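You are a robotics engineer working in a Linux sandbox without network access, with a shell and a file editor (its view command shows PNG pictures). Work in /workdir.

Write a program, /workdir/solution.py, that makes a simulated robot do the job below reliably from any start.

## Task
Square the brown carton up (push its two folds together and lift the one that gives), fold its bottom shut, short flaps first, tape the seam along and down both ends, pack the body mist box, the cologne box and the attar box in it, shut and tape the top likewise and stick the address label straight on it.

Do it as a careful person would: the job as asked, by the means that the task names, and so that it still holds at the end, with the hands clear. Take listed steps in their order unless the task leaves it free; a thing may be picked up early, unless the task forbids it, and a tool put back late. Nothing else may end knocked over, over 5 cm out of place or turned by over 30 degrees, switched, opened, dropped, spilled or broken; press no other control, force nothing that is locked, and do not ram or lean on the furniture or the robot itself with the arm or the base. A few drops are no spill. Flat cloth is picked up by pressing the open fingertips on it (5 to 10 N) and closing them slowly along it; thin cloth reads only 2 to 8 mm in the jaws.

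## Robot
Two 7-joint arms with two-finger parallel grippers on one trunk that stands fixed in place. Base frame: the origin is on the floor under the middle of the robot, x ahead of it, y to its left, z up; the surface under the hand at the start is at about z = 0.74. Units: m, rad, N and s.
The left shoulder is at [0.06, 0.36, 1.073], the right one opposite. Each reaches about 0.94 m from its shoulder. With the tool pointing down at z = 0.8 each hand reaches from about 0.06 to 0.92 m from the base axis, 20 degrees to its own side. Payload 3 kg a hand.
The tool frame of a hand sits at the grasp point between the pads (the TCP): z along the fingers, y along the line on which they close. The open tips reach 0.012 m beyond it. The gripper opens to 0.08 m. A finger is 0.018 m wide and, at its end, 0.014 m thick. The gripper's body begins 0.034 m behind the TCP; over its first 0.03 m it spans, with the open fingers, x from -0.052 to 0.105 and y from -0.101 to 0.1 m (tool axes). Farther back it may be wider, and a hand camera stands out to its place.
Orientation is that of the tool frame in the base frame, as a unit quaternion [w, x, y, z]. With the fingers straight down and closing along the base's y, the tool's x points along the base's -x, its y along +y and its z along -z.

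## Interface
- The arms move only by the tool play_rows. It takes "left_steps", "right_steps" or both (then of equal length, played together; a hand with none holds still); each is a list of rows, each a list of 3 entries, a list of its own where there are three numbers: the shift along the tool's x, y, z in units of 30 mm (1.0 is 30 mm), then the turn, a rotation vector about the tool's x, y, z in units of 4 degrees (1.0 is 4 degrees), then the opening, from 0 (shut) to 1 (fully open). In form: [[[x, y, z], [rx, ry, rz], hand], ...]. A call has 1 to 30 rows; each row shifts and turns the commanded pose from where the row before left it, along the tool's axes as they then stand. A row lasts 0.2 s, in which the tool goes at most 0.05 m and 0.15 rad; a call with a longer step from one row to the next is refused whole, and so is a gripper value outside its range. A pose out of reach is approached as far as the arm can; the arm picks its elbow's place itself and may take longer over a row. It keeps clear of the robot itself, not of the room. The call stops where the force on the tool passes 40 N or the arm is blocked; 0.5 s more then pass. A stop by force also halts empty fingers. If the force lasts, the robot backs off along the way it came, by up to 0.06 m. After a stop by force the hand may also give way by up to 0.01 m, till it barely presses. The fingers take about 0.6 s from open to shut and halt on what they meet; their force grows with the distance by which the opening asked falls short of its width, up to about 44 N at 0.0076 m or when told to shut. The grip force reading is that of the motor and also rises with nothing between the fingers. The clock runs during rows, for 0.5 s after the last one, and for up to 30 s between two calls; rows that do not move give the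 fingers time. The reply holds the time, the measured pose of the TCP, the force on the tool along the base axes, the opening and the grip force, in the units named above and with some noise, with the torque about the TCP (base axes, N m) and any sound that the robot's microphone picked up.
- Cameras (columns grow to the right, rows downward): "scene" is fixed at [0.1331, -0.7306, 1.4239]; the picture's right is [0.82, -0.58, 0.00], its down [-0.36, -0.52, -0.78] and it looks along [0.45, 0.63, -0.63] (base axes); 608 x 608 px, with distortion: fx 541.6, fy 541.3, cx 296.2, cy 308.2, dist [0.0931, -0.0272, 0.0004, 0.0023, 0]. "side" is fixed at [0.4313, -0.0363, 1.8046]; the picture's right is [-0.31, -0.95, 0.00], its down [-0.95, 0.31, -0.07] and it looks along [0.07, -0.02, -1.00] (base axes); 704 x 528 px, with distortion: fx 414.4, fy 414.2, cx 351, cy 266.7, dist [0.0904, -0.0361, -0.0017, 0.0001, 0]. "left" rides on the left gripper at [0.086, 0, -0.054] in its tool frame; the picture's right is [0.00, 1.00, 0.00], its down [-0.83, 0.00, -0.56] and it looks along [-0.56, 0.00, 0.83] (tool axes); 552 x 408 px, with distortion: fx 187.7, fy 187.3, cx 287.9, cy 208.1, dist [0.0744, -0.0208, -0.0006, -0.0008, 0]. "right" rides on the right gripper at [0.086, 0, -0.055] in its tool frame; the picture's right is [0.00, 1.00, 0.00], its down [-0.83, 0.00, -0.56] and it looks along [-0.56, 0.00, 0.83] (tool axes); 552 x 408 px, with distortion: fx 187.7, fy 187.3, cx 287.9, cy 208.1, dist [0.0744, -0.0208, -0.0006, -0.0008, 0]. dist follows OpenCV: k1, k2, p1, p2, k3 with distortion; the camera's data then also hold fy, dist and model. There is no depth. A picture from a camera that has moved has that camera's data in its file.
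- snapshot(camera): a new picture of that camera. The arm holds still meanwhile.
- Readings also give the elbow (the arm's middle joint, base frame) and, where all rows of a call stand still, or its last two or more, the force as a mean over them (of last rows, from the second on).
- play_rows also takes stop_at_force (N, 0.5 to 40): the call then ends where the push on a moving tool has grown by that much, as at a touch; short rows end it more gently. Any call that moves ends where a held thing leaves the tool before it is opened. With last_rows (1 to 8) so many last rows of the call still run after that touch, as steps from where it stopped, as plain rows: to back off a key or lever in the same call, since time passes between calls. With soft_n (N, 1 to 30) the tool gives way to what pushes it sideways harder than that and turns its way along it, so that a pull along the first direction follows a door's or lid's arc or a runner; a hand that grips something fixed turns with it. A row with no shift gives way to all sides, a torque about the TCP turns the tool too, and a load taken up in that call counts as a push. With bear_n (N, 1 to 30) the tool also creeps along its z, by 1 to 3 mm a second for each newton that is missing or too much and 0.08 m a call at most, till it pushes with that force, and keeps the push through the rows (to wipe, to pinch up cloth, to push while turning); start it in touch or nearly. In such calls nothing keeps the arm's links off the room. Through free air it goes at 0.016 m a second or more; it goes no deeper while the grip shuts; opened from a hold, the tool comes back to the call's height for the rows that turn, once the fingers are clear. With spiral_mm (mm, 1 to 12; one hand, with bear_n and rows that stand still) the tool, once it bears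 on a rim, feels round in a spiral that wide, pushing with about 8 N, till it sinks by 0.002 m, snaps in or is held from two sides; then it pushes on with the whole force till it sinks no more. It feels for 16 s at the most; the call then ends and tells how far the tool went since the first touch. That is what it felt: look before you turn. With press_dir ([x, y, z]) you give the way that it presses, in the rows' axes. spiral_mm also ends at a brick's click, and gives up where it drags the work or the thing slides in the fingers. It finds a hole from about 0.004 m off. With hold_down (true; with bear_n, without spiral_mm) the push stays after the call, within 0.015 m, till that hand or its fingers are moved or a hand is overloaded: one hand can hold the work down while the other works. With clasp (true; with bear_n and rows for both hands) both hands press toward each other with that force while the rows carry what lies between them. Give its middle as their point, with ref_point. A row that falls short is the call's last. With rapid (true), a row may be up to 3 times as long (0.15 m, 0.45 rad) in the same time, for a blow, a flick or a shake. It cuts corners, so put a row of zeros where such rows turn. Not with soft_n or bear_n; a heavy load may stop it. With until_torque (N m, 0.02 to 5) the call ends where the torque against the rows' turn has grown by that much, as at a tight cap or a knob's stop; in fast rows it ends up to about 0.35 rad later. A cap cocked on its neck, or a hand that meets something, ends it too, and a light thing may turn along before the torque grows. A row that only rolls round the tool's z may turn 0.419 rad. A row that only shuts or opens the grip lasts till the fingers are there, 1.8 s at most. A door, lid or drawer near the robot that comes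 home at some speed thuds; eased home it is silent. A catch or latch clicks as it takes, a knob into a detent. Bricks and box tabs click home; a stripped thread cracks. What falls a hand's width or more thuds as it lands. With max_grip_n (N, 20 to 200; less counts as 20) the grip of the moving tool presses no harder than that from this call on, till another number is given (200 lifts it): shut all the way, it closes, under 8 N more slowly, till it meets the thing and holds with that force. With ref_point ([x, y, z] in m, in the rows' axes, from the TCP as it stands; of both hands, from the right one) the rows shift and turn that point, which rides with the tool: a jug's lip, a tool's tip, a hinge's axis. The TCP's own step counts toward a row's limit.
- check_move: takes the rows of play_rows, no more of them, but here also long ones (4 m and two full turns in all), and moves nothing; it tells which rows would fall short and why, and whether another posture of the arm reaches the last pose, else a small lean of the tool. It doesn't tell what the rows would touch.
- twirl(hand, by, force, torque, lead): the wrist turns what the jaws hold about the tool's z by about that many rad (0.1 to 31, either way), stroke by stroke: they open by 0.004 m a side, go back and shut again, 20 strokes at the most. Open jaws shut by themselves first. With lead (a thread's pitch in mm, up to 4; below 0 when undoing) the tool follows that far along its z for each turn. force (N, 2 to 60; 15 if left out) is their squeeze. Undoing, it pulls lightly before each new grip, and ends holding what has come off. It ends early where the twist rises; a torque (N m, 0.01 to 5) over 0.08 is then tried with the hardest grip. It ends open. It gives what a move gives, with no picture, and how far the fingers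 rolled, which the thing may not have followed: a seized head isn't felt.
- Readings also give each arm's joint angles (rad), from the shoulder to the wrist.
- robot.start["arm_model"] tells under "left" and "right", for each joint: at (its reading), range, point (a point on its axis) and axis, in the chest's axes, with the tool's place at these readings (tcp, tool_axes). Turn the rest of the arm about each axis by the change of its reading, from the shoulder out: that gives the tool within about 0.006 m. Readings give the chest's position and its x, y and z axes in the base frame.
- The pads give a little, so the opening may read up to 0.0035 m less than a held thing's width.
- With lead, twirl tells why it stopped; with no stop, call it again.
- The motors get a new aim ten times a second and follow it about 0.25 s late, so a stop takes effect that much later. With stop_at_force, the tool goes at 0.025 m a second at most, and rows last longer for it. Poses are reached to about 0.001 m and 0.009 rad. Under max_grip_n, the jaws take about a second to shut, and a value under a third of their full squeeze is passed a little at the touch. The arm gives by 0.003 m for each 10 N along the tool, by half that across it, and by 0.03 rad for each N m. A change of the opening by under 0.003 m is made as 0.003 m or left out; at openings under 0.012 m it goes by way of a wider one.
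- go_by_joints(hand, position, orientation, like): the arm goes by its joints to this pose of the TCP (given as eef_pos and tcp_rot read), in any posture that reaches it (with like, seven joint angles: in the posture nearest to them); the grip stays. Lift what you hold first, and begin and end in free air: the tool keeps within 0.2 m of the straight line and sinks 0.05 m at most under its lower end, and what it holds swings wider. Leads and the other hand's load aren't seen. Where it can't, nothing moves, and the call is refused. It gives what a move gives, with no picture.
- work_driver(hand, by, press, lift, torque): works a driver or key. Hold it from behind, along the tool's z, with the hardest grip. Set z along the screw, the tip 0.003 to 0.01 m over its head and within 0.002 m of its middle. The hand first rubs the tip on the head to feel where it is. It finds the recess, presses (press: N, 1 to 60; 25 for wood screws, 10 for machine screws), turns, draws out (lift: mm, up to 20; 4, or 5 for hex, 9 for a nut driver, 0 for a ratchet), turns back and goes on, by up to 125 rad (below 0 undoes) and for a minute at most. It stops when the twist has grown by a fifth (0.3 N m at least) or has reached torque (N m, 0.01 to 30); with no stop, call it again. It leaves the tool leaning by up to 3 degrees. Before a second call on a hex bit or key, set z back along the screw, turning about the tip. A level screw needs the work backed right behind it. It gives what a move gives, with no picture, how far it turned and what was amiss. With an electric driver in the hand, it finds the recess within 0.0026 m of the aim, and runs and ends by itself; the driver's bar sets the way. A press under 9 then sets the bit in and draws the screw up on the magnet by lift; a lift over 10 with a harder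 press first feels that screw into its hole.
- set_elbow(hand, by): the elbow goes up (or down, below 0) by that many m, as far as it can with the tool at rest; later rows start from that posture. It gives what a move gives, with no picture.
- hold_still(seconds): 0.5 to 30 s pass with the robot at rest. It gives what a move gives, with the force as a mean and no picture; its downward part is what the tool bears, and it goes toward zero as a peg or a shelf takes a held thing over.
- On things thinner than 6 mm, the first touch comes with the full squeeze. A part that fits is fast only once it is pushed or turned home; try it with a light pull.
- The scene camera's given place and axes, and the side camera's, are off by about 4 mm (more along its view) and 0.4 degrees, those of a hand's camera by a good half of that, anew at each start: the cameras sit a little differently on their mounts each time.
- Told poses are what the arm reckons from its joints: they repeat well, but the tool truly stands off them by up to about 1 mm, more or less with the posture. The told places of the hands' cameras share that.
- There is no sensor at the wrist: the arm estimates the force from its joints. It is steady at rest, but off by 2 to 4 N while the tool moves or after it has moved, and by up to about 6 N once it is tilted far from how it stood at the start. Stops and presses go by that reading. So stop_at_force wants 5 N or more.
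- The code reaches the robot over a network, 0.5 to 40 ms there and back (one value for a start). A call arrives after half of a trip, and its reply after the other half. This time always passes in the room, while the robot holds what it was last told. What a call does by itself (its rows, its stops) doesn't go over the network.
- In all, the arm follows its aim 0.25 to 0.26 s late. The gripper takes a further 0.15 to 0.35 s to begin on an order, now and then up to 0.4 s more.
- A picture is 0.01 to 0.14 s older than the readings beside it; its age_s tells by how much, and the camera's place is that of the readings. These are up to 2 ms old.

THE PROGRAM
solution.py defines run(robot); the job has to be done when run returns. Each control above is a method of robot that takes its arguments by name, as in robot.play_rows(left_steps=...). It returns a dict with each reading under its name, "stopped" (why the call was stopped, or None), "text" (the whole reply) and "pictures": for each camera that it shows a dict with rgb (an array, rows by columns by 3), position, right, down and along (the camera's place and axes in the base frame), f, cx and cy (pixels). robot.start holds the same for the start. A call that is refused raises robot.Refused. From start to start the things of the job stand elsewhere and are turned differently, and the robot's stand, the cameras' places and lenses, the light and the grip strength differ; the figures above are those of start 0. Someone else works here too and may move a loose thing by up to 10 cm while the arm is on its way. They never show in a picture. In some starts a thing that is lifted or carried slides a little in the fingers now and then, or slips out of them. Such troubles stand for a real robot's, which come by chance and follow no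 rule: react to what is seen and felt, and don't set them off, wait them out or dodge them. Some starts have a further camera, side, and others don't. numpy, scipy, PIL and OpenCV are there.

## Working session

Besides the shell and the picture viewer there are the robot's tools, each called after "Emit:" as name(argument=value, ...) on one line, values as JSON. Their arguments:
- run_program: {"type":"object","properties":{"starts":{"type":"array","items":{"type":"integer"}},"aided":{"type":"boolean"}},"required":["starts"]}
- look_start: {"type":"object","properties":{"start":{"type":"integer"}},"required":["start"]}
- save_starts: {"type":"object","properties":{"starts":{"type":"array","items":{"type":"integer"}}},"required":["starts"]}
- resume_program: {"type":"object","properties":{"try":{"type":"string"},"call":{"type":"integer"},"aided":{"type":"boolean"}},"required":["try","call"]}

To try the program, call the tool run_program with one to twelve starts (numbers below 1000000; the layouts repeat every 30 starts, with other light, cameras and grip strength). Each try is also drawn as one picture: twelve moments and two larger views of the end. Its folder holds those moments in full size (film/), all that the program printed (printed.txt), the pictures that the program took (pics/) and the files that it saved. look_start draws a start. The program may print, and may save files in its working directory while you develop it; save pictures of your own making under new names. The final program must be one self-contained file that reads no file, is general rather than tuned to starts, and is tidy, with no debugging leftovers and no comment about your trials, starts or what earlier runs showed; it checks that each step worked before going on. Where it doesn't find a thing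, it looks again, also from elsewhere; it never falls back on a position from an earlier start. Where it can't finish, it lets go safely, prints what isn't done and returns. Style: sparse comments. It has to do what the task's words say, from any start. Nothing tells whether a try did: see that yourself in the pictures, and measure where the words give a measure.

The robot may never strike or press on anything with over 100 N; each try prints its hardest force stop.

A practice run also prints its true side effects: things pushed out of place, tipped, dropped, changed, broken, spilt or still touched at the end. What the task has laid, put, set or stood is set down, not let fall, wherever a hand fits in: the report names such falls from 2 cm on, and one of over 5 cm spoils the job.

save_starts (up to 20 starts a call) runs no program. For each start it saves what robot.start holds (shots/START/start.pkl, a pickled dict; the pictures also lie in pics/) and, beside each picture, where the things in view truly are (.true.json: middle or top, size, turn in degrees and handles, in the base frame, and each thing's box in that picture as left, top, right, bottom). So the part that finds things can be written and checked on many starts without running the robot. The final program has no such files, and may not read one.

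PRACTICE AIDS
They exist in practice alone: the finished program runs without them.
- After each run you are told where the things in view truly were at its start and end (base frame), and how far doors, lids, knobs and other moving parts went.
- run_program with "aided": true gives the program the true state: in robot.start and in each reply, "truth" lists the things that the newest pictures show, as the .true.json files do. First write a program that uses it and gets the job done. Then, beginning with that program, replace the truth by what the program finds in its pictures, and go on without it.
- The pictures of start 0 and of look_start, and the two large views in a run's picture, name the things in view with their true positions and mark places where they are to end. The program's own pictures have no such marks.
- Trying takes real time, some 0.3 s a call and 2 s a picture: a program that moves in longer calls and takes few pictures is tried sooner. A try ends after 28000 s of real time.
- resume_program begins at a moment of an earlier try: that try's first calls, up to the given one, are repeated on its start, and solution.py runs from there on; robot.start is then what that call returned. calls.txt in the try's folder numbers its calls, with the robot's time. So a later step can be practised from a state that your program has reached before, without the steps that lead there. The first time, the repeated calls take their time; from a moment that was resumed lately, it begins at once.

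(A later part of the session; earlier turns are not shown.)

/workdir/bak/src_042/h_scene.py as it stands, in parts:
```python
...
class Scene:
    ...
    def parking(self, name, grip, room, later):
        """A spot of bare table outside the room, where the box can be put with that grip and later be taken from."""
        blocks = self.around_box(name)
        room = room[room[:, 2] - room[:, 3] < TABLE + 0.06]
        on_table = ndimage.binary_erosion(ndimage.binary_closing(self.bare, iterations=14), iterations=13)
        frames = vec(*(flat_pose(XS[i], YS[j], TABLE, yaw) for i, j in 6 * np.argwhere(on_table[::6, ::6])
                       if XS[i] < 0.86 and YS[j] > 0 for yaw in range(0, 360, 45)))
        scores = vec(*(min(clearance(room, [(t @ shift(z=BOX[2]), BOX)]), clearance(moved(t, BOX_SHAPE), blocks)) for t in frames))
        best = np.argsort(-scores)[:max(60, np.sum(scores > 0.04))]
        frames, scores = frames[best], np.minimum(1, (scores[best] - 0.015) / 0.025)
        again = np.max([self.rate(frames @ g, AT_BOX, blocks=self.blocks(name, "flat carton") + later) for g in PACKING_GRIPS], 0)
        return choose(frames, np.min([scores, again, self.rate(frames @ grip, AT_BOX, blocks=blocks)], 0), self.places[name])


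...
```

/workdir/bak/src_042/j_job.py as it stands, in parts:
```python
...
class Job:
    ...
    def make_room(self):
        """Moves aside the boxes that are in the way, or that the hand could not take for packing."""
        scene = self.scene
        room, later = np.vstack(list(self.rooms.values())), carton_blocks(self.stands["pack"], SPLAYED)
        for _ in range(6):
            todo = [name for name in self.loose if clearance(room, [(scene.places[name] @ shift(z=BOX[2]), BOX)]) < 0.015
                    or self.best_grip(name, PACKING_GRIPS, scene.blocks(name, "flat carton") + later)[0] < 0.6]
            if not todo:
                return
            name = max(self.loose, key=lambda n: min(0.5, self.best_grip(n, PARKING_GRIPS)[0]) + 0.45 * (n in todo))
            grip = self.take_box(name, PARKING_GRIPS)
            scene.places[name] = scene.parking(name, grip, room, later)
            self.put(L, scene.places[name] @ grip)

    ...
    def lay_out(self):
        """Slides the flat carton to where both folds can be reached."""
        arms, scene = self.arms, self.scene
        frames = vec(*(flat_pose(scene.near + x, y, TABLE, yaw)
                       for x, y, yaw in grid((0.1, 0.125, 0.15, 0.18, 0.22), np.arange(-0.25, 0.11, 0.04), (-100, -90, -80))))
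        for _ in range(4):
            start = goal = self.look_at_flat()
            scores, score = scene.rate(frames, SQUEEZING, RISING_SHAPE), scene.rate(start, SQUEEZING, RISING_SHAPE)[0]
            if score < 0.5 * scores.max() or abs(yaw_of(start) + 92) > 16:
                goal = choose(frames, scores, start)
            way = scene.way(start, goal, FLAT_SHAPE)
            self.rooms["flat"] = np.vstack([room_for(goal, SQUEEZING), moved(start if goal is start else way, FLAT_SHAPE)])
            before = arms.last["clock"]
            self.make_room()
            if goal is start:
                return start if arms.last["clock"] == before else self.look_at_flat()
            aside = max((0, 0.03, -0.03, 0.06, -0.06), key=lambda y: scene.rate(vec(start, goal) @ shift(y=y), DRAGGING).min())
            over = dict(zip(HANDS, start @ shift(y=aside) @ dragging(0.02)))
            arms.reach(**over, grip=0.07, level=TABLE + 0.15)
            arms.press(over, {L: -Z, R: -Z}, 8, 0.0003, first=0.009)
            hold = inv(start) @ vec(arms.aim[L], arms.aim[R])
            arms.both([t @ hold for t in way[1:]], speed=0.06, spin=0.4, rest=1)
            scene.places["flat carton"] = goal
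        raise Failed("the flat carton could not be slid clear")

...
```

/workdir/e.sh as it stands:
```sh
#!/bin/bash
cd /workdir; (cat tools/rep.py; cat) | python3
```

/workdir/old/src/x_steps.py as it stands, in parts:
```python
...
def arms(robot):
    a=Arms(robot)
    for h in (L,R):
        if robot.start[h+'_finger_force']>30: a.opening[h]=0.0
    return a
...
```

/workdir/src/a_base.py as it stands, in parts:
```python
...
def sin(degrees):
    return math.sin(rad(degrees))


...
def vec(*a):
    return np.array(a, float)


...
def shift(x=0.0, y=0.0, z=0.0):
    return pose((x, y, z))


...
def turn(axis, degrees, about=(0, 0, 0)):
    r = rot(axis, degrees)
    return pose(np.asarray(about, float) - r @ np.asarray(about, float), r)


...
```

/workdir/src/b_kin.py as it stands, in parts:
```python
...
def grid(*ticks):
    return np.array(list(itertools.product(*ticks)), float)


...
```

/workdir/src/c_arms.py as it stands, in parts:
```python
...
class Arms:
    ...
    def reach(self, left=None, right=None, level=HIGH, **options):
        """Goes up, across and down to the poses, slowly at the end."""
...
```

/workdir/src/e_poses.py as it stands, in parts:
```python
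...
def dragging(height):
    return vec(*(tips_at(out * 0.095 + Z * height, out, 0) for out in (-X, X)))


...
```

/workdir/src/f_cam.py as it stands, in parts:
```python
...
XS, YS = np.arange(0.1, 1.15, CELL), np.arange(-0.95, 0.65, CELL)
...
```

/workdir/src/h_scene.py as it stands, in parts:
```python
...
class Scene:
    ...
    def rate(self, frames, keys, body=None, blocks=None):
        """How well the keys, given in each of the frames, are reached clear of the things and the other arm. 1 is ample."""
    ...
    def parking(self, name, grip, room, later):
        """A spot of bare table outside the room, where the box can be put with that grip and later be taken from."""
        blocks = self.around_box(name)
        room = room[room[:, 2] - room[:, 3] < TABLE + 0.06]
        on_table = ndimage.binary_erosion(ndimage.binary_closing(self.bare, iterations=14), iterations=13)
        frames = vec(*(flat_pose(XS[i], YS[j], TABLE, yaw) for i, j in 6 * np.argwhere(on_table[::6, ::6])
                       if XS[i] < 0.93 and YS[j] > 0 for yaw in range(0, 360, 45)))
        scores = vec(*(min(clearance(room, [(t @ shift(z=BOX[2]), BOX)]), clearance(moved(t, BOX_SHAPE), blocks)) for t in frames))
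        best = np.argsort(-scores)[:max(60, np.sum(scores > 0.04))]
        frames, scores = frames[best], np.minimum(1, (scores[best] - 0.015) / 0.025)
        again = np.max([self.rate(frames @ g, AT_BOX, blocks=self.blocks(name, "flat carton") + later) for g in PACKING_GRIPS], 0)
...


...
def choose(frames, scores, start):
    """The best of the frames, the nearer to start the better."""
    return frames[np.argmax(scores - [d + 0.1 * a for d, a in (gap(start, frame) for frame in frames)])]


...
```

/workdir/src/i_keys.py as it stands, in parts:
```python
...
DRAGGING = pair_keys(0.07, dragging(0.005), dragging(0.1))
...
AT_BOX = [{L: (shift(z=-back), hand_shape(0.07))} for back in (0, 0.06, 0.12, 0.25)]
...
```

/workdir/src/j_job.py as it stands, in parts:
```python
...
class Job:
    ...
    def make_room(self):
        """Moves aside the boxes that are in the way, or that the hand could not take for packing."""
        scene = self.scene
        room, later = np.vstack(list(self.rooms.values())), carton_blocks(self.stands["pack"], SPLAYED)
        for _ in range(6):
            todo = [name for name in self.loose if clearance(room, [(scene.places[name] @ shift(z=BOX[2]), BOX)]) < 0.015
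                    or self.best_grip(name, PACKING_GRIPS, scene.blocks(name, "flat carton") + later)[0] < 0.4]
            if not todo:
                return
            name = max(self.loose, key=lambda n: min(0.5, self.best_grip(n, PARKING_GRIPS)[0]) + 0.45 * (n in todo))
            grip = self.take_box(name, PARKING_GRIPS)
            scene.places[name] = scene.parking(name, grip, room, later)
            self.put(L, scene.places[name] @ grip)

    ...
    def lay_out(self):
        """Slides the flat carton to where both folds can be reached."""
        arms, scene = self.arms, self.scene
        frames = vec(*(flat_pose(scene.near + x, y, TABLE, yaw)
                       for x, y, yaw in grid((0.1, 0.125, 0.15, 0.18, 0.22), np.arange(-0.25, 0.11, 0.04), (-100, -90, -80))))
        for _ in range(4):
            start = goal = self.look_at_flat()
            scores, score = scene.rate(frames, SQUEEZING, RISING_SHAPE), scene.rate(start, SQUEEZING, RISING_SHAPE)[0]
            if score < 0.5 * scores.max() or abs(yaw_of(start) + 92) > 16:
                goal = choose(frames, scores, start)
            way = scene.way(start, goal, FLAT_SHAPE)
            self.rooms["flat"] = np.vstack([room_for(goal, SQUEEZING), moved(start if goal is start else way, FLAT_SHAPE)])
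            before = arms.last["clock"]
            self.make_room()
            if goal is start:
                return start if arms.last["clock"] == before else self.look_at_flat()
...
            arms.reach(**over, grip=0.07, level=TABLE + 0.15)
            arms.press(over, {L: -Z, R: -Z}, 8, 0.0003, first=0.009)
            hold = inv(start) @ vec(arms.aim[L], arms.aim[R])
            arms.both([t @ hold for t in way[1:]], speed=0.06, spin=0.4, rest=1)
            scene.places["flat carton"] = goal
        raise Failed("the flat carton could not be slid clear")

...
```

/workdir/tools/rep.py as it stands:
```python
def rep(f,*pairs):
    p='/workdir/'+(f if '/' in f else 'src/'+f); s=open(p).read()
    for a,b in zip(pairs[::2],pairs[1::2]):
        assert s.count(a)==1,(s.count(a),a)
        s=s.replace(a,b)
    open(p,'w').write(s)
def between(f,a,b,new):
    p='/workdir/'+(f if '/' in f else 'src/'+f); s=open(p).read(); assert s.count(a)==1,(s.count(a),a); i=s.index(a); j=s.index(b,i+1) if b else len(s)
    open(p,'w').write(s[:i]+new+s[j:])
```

View /workdir/tmp/a.png

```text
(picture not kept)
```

```bash
cd /workdir && ./e.sh <<'E'
rep('h_scene.py','if XS[i] < 0.86 and','if XS[i] < 0.93 and','''        return choose(frames, np.min([scores, again, self.rate(frames @ grip, AT_BOX, blocks=blocks)], 0), self.places[name])''',
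'''        scores = np.min([scores, again, self.rate(frames @ grip, AT_BOX, blocks=blocks)], 0)
        return frames[np.argmax(np.minimum(scores, 0.9) + frames[:, 1, 3] + 0.3 * frames[:, 0, 3])]''')
rep('j_job.py','+ later)[0] < 0.6]','+ later)[0] < 0.4]')
between('j_job.py','            aside = max(','            arms.reach(**over','''            options = [shift(y=y) @ turn(Z, yaw) for yaw, y in grid((0, 20, -20, 35, -35), (0, 0.02, -0.02, 0.04, -0.04))
                       if abs(y) + 0.095 * abs(sin(yaw)) < 0.076]
            option = max(options, key=lambda t: min(0.7, scene.rate(vec(start, goal) @ t, DRAGGING).min()))
            over = dict(zip(HANDS, start @ option @ dragging(0.02)))
''')
E
time OMP_NUM_THREADS=1 python3 tools/dry.py > tmp/dry.txt 2>&1; grep -v "rear~" tmp/dry.txt | grep -vE '^ +[^ ]+ [lr].q4=[0-9.]+$' | sed -E 's/ t=.*calls=/ c/; s/ pics.*cpu=[0-9]+//' | cut -c1-160 | awk '/^==/{n=0} n++<6'
```

```text
== 0 near 0.27 c344 b(0.46,0.01,-152)0.8 e(0.46,0.01,-144)1.0 t(0.48,0.07,-168)1.0 p(0.49,0.07,-144)1.0 t(0.48,0.07,-84)1.0
== 1 near 0.27 c696 b(0.44,0.01,-144)0.7 e(0.43,0.01,-128)1.0 t(0.43,0.10,-160)0.8 p(0.52,0.13,-136)1.0 t(0.48,0.13,-84)1.0
  1.put:209<make_room l.REACH
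  1.put:210<make_room l.REACH
  1.put:211<make_room l.REACH
  1.put:213<make_room l.REACH
  1.hover:174<take_box l.REACH
== 2 near 0.23 c336 b(0.42,0.04,-144)0.6 e(0.42,0.04,-144)1.0 t(0.44,0.10,-168)0.8 p(0.48,0.10,-144)0.9 t(0.44,0.07,-84)1.0
  10.put:209<tape r.REACH r.q4=0.00
== 3 near 0.22 c334 b(0.41,0.04,-144)0.6 e(0.41,0.04,-136)1.0 t(0.44,0.10,-160)0.9 p(0.47,0.10,-144)0.9 t(0.43,0.04,-84)1.0
== 4 near 0.27 c335 b(0.39,-0.26,-120)0.8 e(0.48,-0.29,-120)0.9 t(0.43,-0.29,-128)0.8 p(0.52,0.16,-136)0.9 t(0.49,0.19,-76)1.0
  1.erect:270 l.wrist-table=-14 l.q2=0.00
  1.erect:271 l.wrist-table=-35 l.q6=0.00 l.q2=0.00
  1.withdraw:277<erect l.q6=0.00 l.q2=0.00 l.wrist-table=1
  1.withdraw:278<erect l.JUMP=-218
== 5 near 0.23 c350 b(0.36,-0.17,-120)0.5 e(0.38,0.07,-120)1.0 t(0.43,0.22,-176)0.7 p(0.48,0.19,-144)0.6 t(0.42,0.04,-76)1.0
  5.splay:389 l.wrist~neck=3 r.neck~wrist=3
== 6 near 0.32 c331 b(0.49,-0.08,-152)0.8 e(0.49,-0.05,-144)1.0 t(0.52,0.04,-176)1.0 p(0.54,0.04,-144)1.0 t(0.53,0.04,-84)1.0
== 7 near 0.23 c344 b(0.38,-0.29,-120)0.8 e(0.46,-0.05,-112)1.0 t(0.38,-0.29,-120)0.5 p(0.48,0.07,-144)1.0 t(0.44,0.07,-84)1.0
  1.erect:270 l.wrist-table=-2 l.q2=0.00
  1.erect:271 l.wrist-table=-35 l.q2=0.00 l.q6=0.03
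  1.withdraw:277<erect l.q2=0.00 l.wrist-table=1
  1.withdraw:278<erect l.JUMP=-219
  3.touch<tape:346 r.fore~fore=3
== 8 near 0.33 c336 b(0.47,-0.02,-152)0.8 e(0.47,-0.02,-136)1.0 t(0.45,0.07,-160)0.9 p(0.47,0.07,-144)1.0 t(0.48,0.07,-84)1.0
== 9 near 0.37 c339 b(0.51,-0.08,-160)0.7 e(0.52,-0.08,-144)1.0 t(0.52,0.04,-176)1.0 p(0.52,0.01,-152)1.0 t(0.52,0.01,-84)1.0
== 10 near 0.22 c348 b(0.44,-0.02,-144)0.6 e(0.44,0.01,-144)1.0 t(0.47,0.04,-160)0.8 p(0.47,0.07,-144)1.0 t(0.44,0.07,-76)1.0
  10.tape:351<shut l.JUMP=-57
== 11 near 0.28 c341 b(0.47,-0.02,-152)0.7 e(0.50,-0.08,-144)1.0 t(0.44,0.10,-160)0.9 p(0.53,0.13,-136)1.0 t(0.49,0.13,-84)1.0
== 12 near 0.22 c348 b(0.44,0.04,-152)0.6 e(0.44,0.04,-144)1.0 t(0.44,0.10,-160)0.9 p(0.47,0.07,-144)1.0 t(0.43,0.07,-84)1.0
  1.erect:255 r.cam-tape=4
  1.withdraw:278<erect l.JUMP=-179
== 13 near 0.27 c337 b(0.44,0.01,-144)0.7 e(0.44,0.01,-144)1.0 t(0.48,0.07,-168)1.0 p(0.49,0.07,-144)1.0 t(0.48,0.07,-84)1.0
== 14 near 0.22 c346 b(0.44,-0.02,-144)0.6 e(0.44,0.01,-144)1.0 t(0.42,0.25,-176)0.6 p(0.47,0.25,-152)0.5 t(0.46,0.10,-60)1.0
  5.splay:389 l.wrist~neck=-14 r.neck~wrist=-14
  10.fold_long:320<shut l.wrist~wrist=5
== 15 near 0.22 c334 b(0.41,0.04,-144)0.6 e(0.41,0.04,-144)1.0 t(0.44,0.10,-160)0.9 p(0.47,0.10,-144)0.9 t(0.44,0.07,-76)1.0
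== 16 near 0.33 c336 b(0.47,-0.02,-152)0.8 e(0.47,-0.02,-144)1.0 t(0.48,0.07,-168)1.0 p(0.49,0.07,-144)1.0 t(0.51,0.07,-84)1.0
== 17 near 0.23 c342 b(0.45,0.04,-152)0.7 e(0.45,0.04,-144)1.0 t(0.47,0.07,-168)0.9 p(0.48,0.07,-144)1.0 t(0.44,0.07,-84)1.0
  10.put:209<tape r.REACH r.q4=0.00
== 18 near 0.22 c337 b(0.41,0.04,-144)0.6 e(0.41,0.04,-136)1.0 t(0.44,0.10,-160)0.9 p(0.47,0.10,-144)0.9 t(0.44,0.07,-76)1.0
== 19 near 0.22 c338 b(0.38,-0.23,-120)0.7 e(0.40,0.04,-120)1.0 t(0.45,0.19,-176)0.8 p(0.47,0.16,-144)0.6 t(0.38,0.01,-76)1.0
  1.withdraw:277<erect l.q4=0.00 l.wrist-own=5
  1.withdraw:278<erect l.JUMP=-178
  4.withdraw:277<turn_over r.REACH r.q4=0.00
  5.splay:389 l.wrist~neck=8 r.neck~wrist=8
real	6m16.122s
user	11m51.076s
sys	0m0.560s
```

```bash
cd /workdir && ls && wc -l src/*.py
```

```text
__pycache__
bak
dry.sh
e.sh
l.sh
mk.sh
old
pics
py.sh
runs
shots
solution.py
src
start0
tmp
tools
v.sh
  116 src/a_base.py
   91 src/b_kin.py
  165 src/c_arms.py
  106 src/dev.py
  142 src/e_poses.py
  175 src/f_cam.py
   78 src/g_looks.py
  157 src/h_scene.py
   48 src/i_keys.py
  441 src/j_job.py
 1519 total
```

```bash
cd /workdir && cat src/a_base.py src/b_kin.py src/c_arms.py
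```

```text
import itertools
import math

import cv2
import numpy as np
from scipy import ndimage, optimize
from scipy.spatial.transform import Rotation

L, R = HANDS = "left", "right"
SIDE = {L: 1, R: -1}
X, Y, Z = np.eye(3)
rad, deg = math.radians, math.degrees


class Failed(Exception):
    pass


# ---------------------------------------------------------------- geometry

def sin(degrees):
    return math.sin(rad(degrees))


def cos(degrees):
    return math.cos(rad(degrees))


def vec(*a):
    return np.array(a, float)


def unit(v):
    v = np.asarray(v, float)
    return v / np.linalg.norm(v)


def wrap(a, period=360.0):
    return (a + period / 2) % period - period / 2


def rot(axis, degrees):
    return Rotation.from_rotvec(unit(axis) * rad(degrees)).as_matrix()


def pose(p=(0, 0, 0), r=None):
    t = np.eye(4)
    t[:3, 3] = p
    if r is not None:
        t[:3, :3] = r
    return t


def shift(x=0.0, y=0.0, z=0.0):
    return pose((x, y, z))


def above(t, height):
    return shift(z=height) @ t


def turn(axis, degrees, about=(0, 0, 0)):
    r = rot(axis, degrees)
    return pose(np.asarray(about, float) - r @ np.asarray(about, float), r)


def flat_pose(x, y, z, yaw):
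    return pose((x, y, z), rot(Z, yaw))


def inv(t):
    return pose(-t[:3, :3].T @ t[:3, 3], t[:3, :3].T)


def apply(t, p):
    return np.asarray(p, float) @ t[:3, :3].T + t[:3, 3]


def yaw_of(t):
    return deg(math.atan2(t[1, 0], t[0, 0]))


def axes(z, x):
    z = unit(z)
    x = unit(np.asarray(x, float) - np.dot(x, z) * z)
    return np.column_stack([x, np.cross(z, x), z])


def turn_between(a, b):
    return Rotation.from_matrix(a[:3, :3].T @ b[:3, :3]).as_rotvec()


def blend(a, b, f):
    r = a[:3, :3] @ Rotation.from_rotvec(turn_between(a, b) * f).as_matrix()
    return pose(a[:3, 3] + (b[:3, 3] - a[:3, 3]) * f, r)


def gap(a, b):
    return np.linalg.norm(a[:3, 3] - b[:3, 3]), np.linalg.norm(turn_between(a, b))


def down(yaw):
    """Fingers down; at yaw 0 the camera is on the robot's side of them."""
    return rot(Z, yaw) @ axes(-Z, -X)


def leaning(about_x, about_y, yaw):
    return Rotation.from_rotvec(np.radians([about_x, about_y, 0])).as_matrix() @ down(yaw)


def lean_and_yaw(t, near):
    axis = np.cross(-Z, t[:3, 2])
    size = np.linalg.norm(axis)
    lean = axis[:2] / max(size, 1e-9) * deg(math.atan2(size, -t[2, 2]))
    upright = (leaning(*lean, 0) @ down(0).T).T @ t[:3, :3]
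    return np.append(lean, near + wrap(yaw_of(upright) + 180 - near))


# ---------------------------------------------------------------- reach and clearance

EASY = vec(0.2, 0.0, 0.2, 2.2, 0.0, 1.2, -0.8)
EASE = vec(0.5, 0.5, 0.5, 0.25, 0.15, 0.25, 0)
GIRTH = 0.115


class Chain:
    """One arm's joints, from the model that the robot tells. Works on many poses at once."""

    def __init__(self, model, chest):
        self.at = np.array(model["at"])
        self.low, self.high = np.array(model["range"]).T
        self.points = np.array(model["point"]) + chest
        self.axes = np.array([unit(a) for a in model["axis"]])
        self.tool = pose(np.add(model["tcp"], chest), Rotation.from_matrix(np.array(model["tool_axes"]).T).as_matrix())

    def forward(self, joints):
        """The tool's places and axes, and each joint's point and axis."""
        r, p = np.tile(np.eye(3), (len(joints), 1, 1)), np.zeros((len(joints), 3))
        points, directions = [], []
        for point, axis, angles in zip(self.points, self.axes, (joints - self.at).T):
            points.append(r @ point + p)
            directions.append(r @ axis)
            r = r @ Rotation.from_rotvec(np.outer(angles, axis)).as_matrix()
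            p = points[-1] - r @ point
        return r @ self.tool[:3, 3] + p, r @ self.tool[:3, :3], np.stack(points, 1), np.stack(directions, 1)

    def postures(self, goals, near=None):
        """Joint angles for the poses, comfortable or near to given ones, and their margins (below 0: out of reach)."""
        goals = np.reshape(goals, (-1, 4, 4))
        q = np.tile(EASY, (len(goals), 1)) if near is None else np.array(near)
        for k in range(24):
            p, r, points, directions = self.forward(q)
            error = np.hstack([goals[:, :3, 3] - p, np.cross(r[:, :, 2], goals[:, :3, 2])])
            columns = np.concatenate([np.cross(directions, p[:, None] - points), directions], 2)
            free = (EASY - q) * EASE * (k < 18 and near is None)
            wanted = error - np.einsum("nji,nj->ni", columns, free)
            weights = np.linalg.solve(columns.transpose(0, 2, 1) @ columns + 1e-3 * np.eye(6), wanted[..., None])
            step = (columns @ weights)[..., 0] + free
            q += step / np.maximum(1, np.abs(step).max(1, keepdims=True) / 0.4)
            q[:, :6] = np.clip(q, self.low, self.high)[:, :6]
        p, r, _, directions = self.forward(q)
        sine = (np.cross(r[:, :, 0], goals[:, :3, 0]) * directions[:, 6]).sum(1)
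        twist = np.arctan2(sine, (r[:, :, 0] * goals[:, :3, 0]).sum(1))
        q[:, 6] = EASY[6] + wrap(q[:, 6] + twist - EASY[6], 2 * math.pi)
        bent = np.minimum(q[:, 3] - 0.8, q[:, 5] + 0.15)
        margin = np.minimum((np.minimum(q - self.low, self.high - q) * (1, 1, 1, 1.3, 1, 1, 1)).min(1), bent)
        return q, margin - 10 * np.linalg.norm(error, axis=1)

    def links(self, joints):
        """Points inside the hand (the first four), the wrist, the forearm and the elbow, which are all about GIRTH thick."""
        p, r, points, directions = self.forward(joints)
        wrist, along = points[:, 5], directions[:, 4]
        forearm = along * ((points[:, 3] - wrist) * along).sum(1, keepdims=True)
        return np.stack([p + r @ (0, y, z) for y, z in ((-0.04, -0.1), (0.04, -0.1), (0, -0.15), (0, -0.21))] + [
            wrist + directions[:, 5] * d for d in (-0.055, 0.055)] + [wrist + forearm * f for f in (0.2, 0.4, 0.6, 0.8, 1)] + [
            points[:, 3] + directions[:, 3] * d for d in (-0.055, 0.055)], 1)


def grid(*ticks):
    return np.array(list(itertools.product(*ticks)), float)


def balls(points, radius):
    return np.column_stack([points, np.full(len(points), radius)])


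def moved(frames, shape):
    return np.vstack([np.column_stack([apply(t, shape[:, :3]), shape[:, 3]]) for t in np.reshape(frames, (-1, 4, 4))])


def hand_shape(opening):
    finger = opening / 2 + 0.007
    return np.vstack([
        balls(grid([0], [-finger, finger], [0.004, -0.012, -0.028]), 0.01),
        balls(grid([-0.011, 0.011], np.linspace(-0.091, 0.091, 11), [-0.044]), 0.01),
        balls(grid([0], np.linspace(-0.075, 0.075, 5), [-0.075]), 0.028),
        balls([(-0.034, 0, -0.064), (0.097, 0, -0.067)], 0.024),
        balls(grid([0], [0], [-0.14, -0.21]), 0.065)])


def clearance(shape, blocks):
    """The least distance between balls and blocks, each given as its middle's pose and its half size."""
    least = 1.0
    for frame, half in blocks:
        q = np.abs(apply(inv(frame), shape[:, :3])) - half
        least = min(least, (np.linalg.norm(np.maximum(q, 0), axis=1) + np.minimum(q.max(1), 0) - shape[:, 3]).min())
    return least


# ---------------------------------------------------------------- arms

HIGH = 1.05


class Arms:
    """Turns poses in the base frame into rows and keeps track of what was commanded."""

    def __init__(self, robot):
        self.robot = robot
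        self.last = robot.start
        self.chains = {h: Chain(robot.start["arm_model"][h], robot.start["chest position"]) for h in HANDS}
        self.aim = {h: self.measured(h) for h in HANDS}
        self.opening = {h: min(0.08, self.width(h)) for h in HANDS}
        self.jolted = set()
        self.heard = ""

    def measured(self, hand):
        w, x, y, z = self.last[hand + "_tcp_rot"]
        return pose(self.last[hand + "_eef_pos"], Rotation.from_quat([x, y, z, w]).as_matrix())

    def width(self, hand):
        return self.last[hand + "_grip_width"]

    def force(self, hand):
        return np.array(self.last[hand + "_wrist_force"])

    def joints(self, hand):
        return np.array(self.last[hand + "_joint angles"])

    def play(self, steps, **options):
        """steps: for each hand a list of (pose, opening), one for each row."""
        count = len(next(iter(steps.values())))
        size = math.ceil(count / math.ceil(count / 30))
        self.heard = ""
        for first in range(0, count, size):
            rows = {}
            for hand, path in steps.items():
                at, rows[hand + "_steps"] = self.aim[hand], []
                for t, opening in path[first:first + size]:
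                    move = at[:3, :3].T @ (t[:3, 3] - at[:3, 3]) / 0.03
                    spin = np.degrees(turn_between(at, t)) / 4
                    rows[hand + "_steps"].append([move.tolist(), spin.tolist(), min(1.0, float(opening) / 0.08)])
                    at = t
                self.aim[hand], self.opening[hand] = at, opening
            self.last = self.robot.play_rows(**rows, **options)
            self.heard += " ".join(line for line in self.last["text"].splitlines() if line.startswith("heard"))
            self.check(steps)

    def check(self, hands):
        why = self.last["stopped"]
        if not why and any(d > 0.02 or a > 0.15 for d, a in (gap(self.aim[h], self.measured(h)) for h in hands)):
            why = "a pose was out of reach"
        if why:
            self.aim.update({h: self.measured(h) for h in hands})
            self.jolted.update(hands)
            raise Failed(why)

    def move(self, left=None, right=None, speed=0.22, spin=0.7, grip=None, rest=0, **options):
        """Goes through one pose or a list of poses with either hand or both in step."""
        paths = {h: np.reshape(p, (-1, 4, 4)) for h, p in ((L, left), (R, right)) if p is not None}
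        opening = {h: self.opening[h] if grip is None else grip for h in paths}
        at = {h: self.aim[h] for h in paths}
        steps = {h: [] for h in paths}
        for k in range(max(map(len, paths.values()))):
            to = {h: p[min(k, len(p) - 1)] for h, p in paths.items()}
            need = max(max(d / speed, a / spin) for d, a in (gap(at[h], to[h]) for h in paths))
            count = max(1, math.ceil(need / 0.2 - 1e-6))
            for h in paths:
                steps[h] += [(blend(at[h], to[h], (i + 1) / count), opening[h]) for i in range(count)]
            at = to
        for h in paths:
            steps[h] += steps[h][-1:] * rest
        self.play(steps, **options)

    def both(self, pairs, **options):
        self.move(*np.swapaxes(np.reshape(pairs, (-1, 2, 4, 4)), 0, 1), **options)

    def swing(self, hand, goal):
        """A straight way to the goal that turns the wrist the way round that keeps it within its range."""
        at, chain = self.aim[hand], self.chains[hand]
        start = lean_and_yaw(at, 0)
        end = lean_and_yaw(goal, start[2])
        ways = [[pose(at[:3, 3] + (goal[:3, 3] - at[:3, 3]) * f, leaning(*(start + (e - start) * f)))
                 for f in np.linspace(0, 1, 9)] for e in (end, end - Z * math.copysign(360, end[2] - start[2]))]
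        twists = np.unwrap(chain.postures(ways)[0][:, 6].reshape(2, -1))
        twists = twists[:, -1] - twists[:, 0] + self.joints(hand)[6]
        return ways[np.abs(twists - EASY[6]).argmin()]

    def travel(self, left=None, right=None, speed=0.22, spin=0.7, **options):
        """Goes through free air."""
        ways = {h: self.swing(h, goal) for h, goal in ((L, left), (R, right)) if goal is not None}
        need = max(max(d / speed, a / spin) for way in ways.values() for d, a in map(gap, way, way[1:]))
        stages = np.linspace(0, 8, math.ceil(8 * need / 0.2 + 1e-3) + 1)[1:] - 1e-9
        self.move(**{h: [blend(way[int(s)], way[int(s) + 1], s % 1) for s in stages] for h, way in ways.items()},
                  speed=speed * 1.02, spin=spin * 1.02, **options)
        for hand in self.jolted & set(ways):
            self.aim[hand] = self.measured(hand)
            self.jolted.remove(hand)
        for hand in ways:
            self.unwind(hand)

    def rise(self, *hands, level=HIGH):
        low = {h: above(self.aim[h], level - self.aim[h][2, 3]) for h in hands if self.aim[h][2, 3] < level - 0.01}
        if low:
            self.move(**low, speed=0.18)

    def reach(self, left=None, right=None, level=HIGH, **options):
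        """Goes up, across and down to the poses, slowly at the end."""
        goals = {h: t for h, t in ((L, left), (R, right)) if t is not None}
        self.rise(*goals, level=level)
        self.travel(**{h: above(t, max(0, level - t[2, 3])) for h, t in goals.items()}, **options)
        drop = max(level - t[2, 3] for t in goals.values())
        if drop > 0:
            heights = [z for z in (0.035, 0.02, 0.01) if z < drop] + [0]
            self.move(**{h: [blend(t, self.aim[h], z / drop) for z in heights] for h, t in goals.items()}, speed=0.15)

    def rest(self, *hands):
        other = [self.aim[h][1, 3] for h in HANDS if h not in hands]
        self.reach(**{h: pose((0.48, SIDE[h] * (0.33 + max(SIDE[h] * y for y in [0] + other)), 1.1), down(-45 * SIDE[h]))
                      for h in hands})
        for hand in hands:
            self.unwind(hand, freely=True)

    def grip(self, hands, opening, force=200):
        self.move(**{h: self.aim[h] for h in hands}, grip=opening, rest=5, max_grip_n=force)

    def press(self, starts, towards, force, give, reach=0.012, first=0.0):
        """From poses just clear of a thing, the hands go on until each pushes with that force. Returns how far.

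        give is how far a hand yields for each newton; the first step is `first` longer.
        """
        self.move(**starts, speed=0.05, rest=2)
        idle = {h: self.force(h) for h in starts}
        depth = {h: first + 0.6 * force * give for h in starts}
        for _ in range(10):
            self.move(**{h: pose(towards[h] * depth[h]) @ starts[h] for h in starts}, speed=0.015, rest=2)
            missing = {h: force - (idle[h] - self.force(h)) @ towards[h] for h in starts}
            if all(-0.5 * force < m < 0.2 * force for m in missing.values()):
                break
            depth = {h: depth[h] + 0.8 * missing[h] * give for h in starts}
            if max(depth.values()) > first + force * give + reach:
                raise Failed("a hand met nothing where it was to press")
        return depth

    def unwind(self, hand, freely=False):
        """Brings a twisted arm back to its comfortable posture; unless freely, in steps that hardly move the hand."""
        t, chain, now = self.aim[hand], self.chains[hand], self.joints(hand)
        easy = chain.postures(t)[0][0]
        count = round(np.abs(easy - now).max() / 0.5)
        if not count:
            return
        way, margins = chain.postures([t] * (count + 1), np.linspace(now, easy, count + 1))
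        if np.abs(np.diff(way, axis=0)).max() > 0.9 or margins[1:].min() < 0:
            way = [now, easy] if freely else []
        x, y, z, w = Rotation.from_matrix(t[:3, :3]).as_quat()
        for joints in way[1:]:
            try:
                self.last = self.robot.go_by_joints(hand=hand, position=t[:3, 3].tolist(), orientation=[w, x, y, z],
                                                    like=joints.tolist())
            except self.robot.Refused:
                return
            self.check([hand])
```

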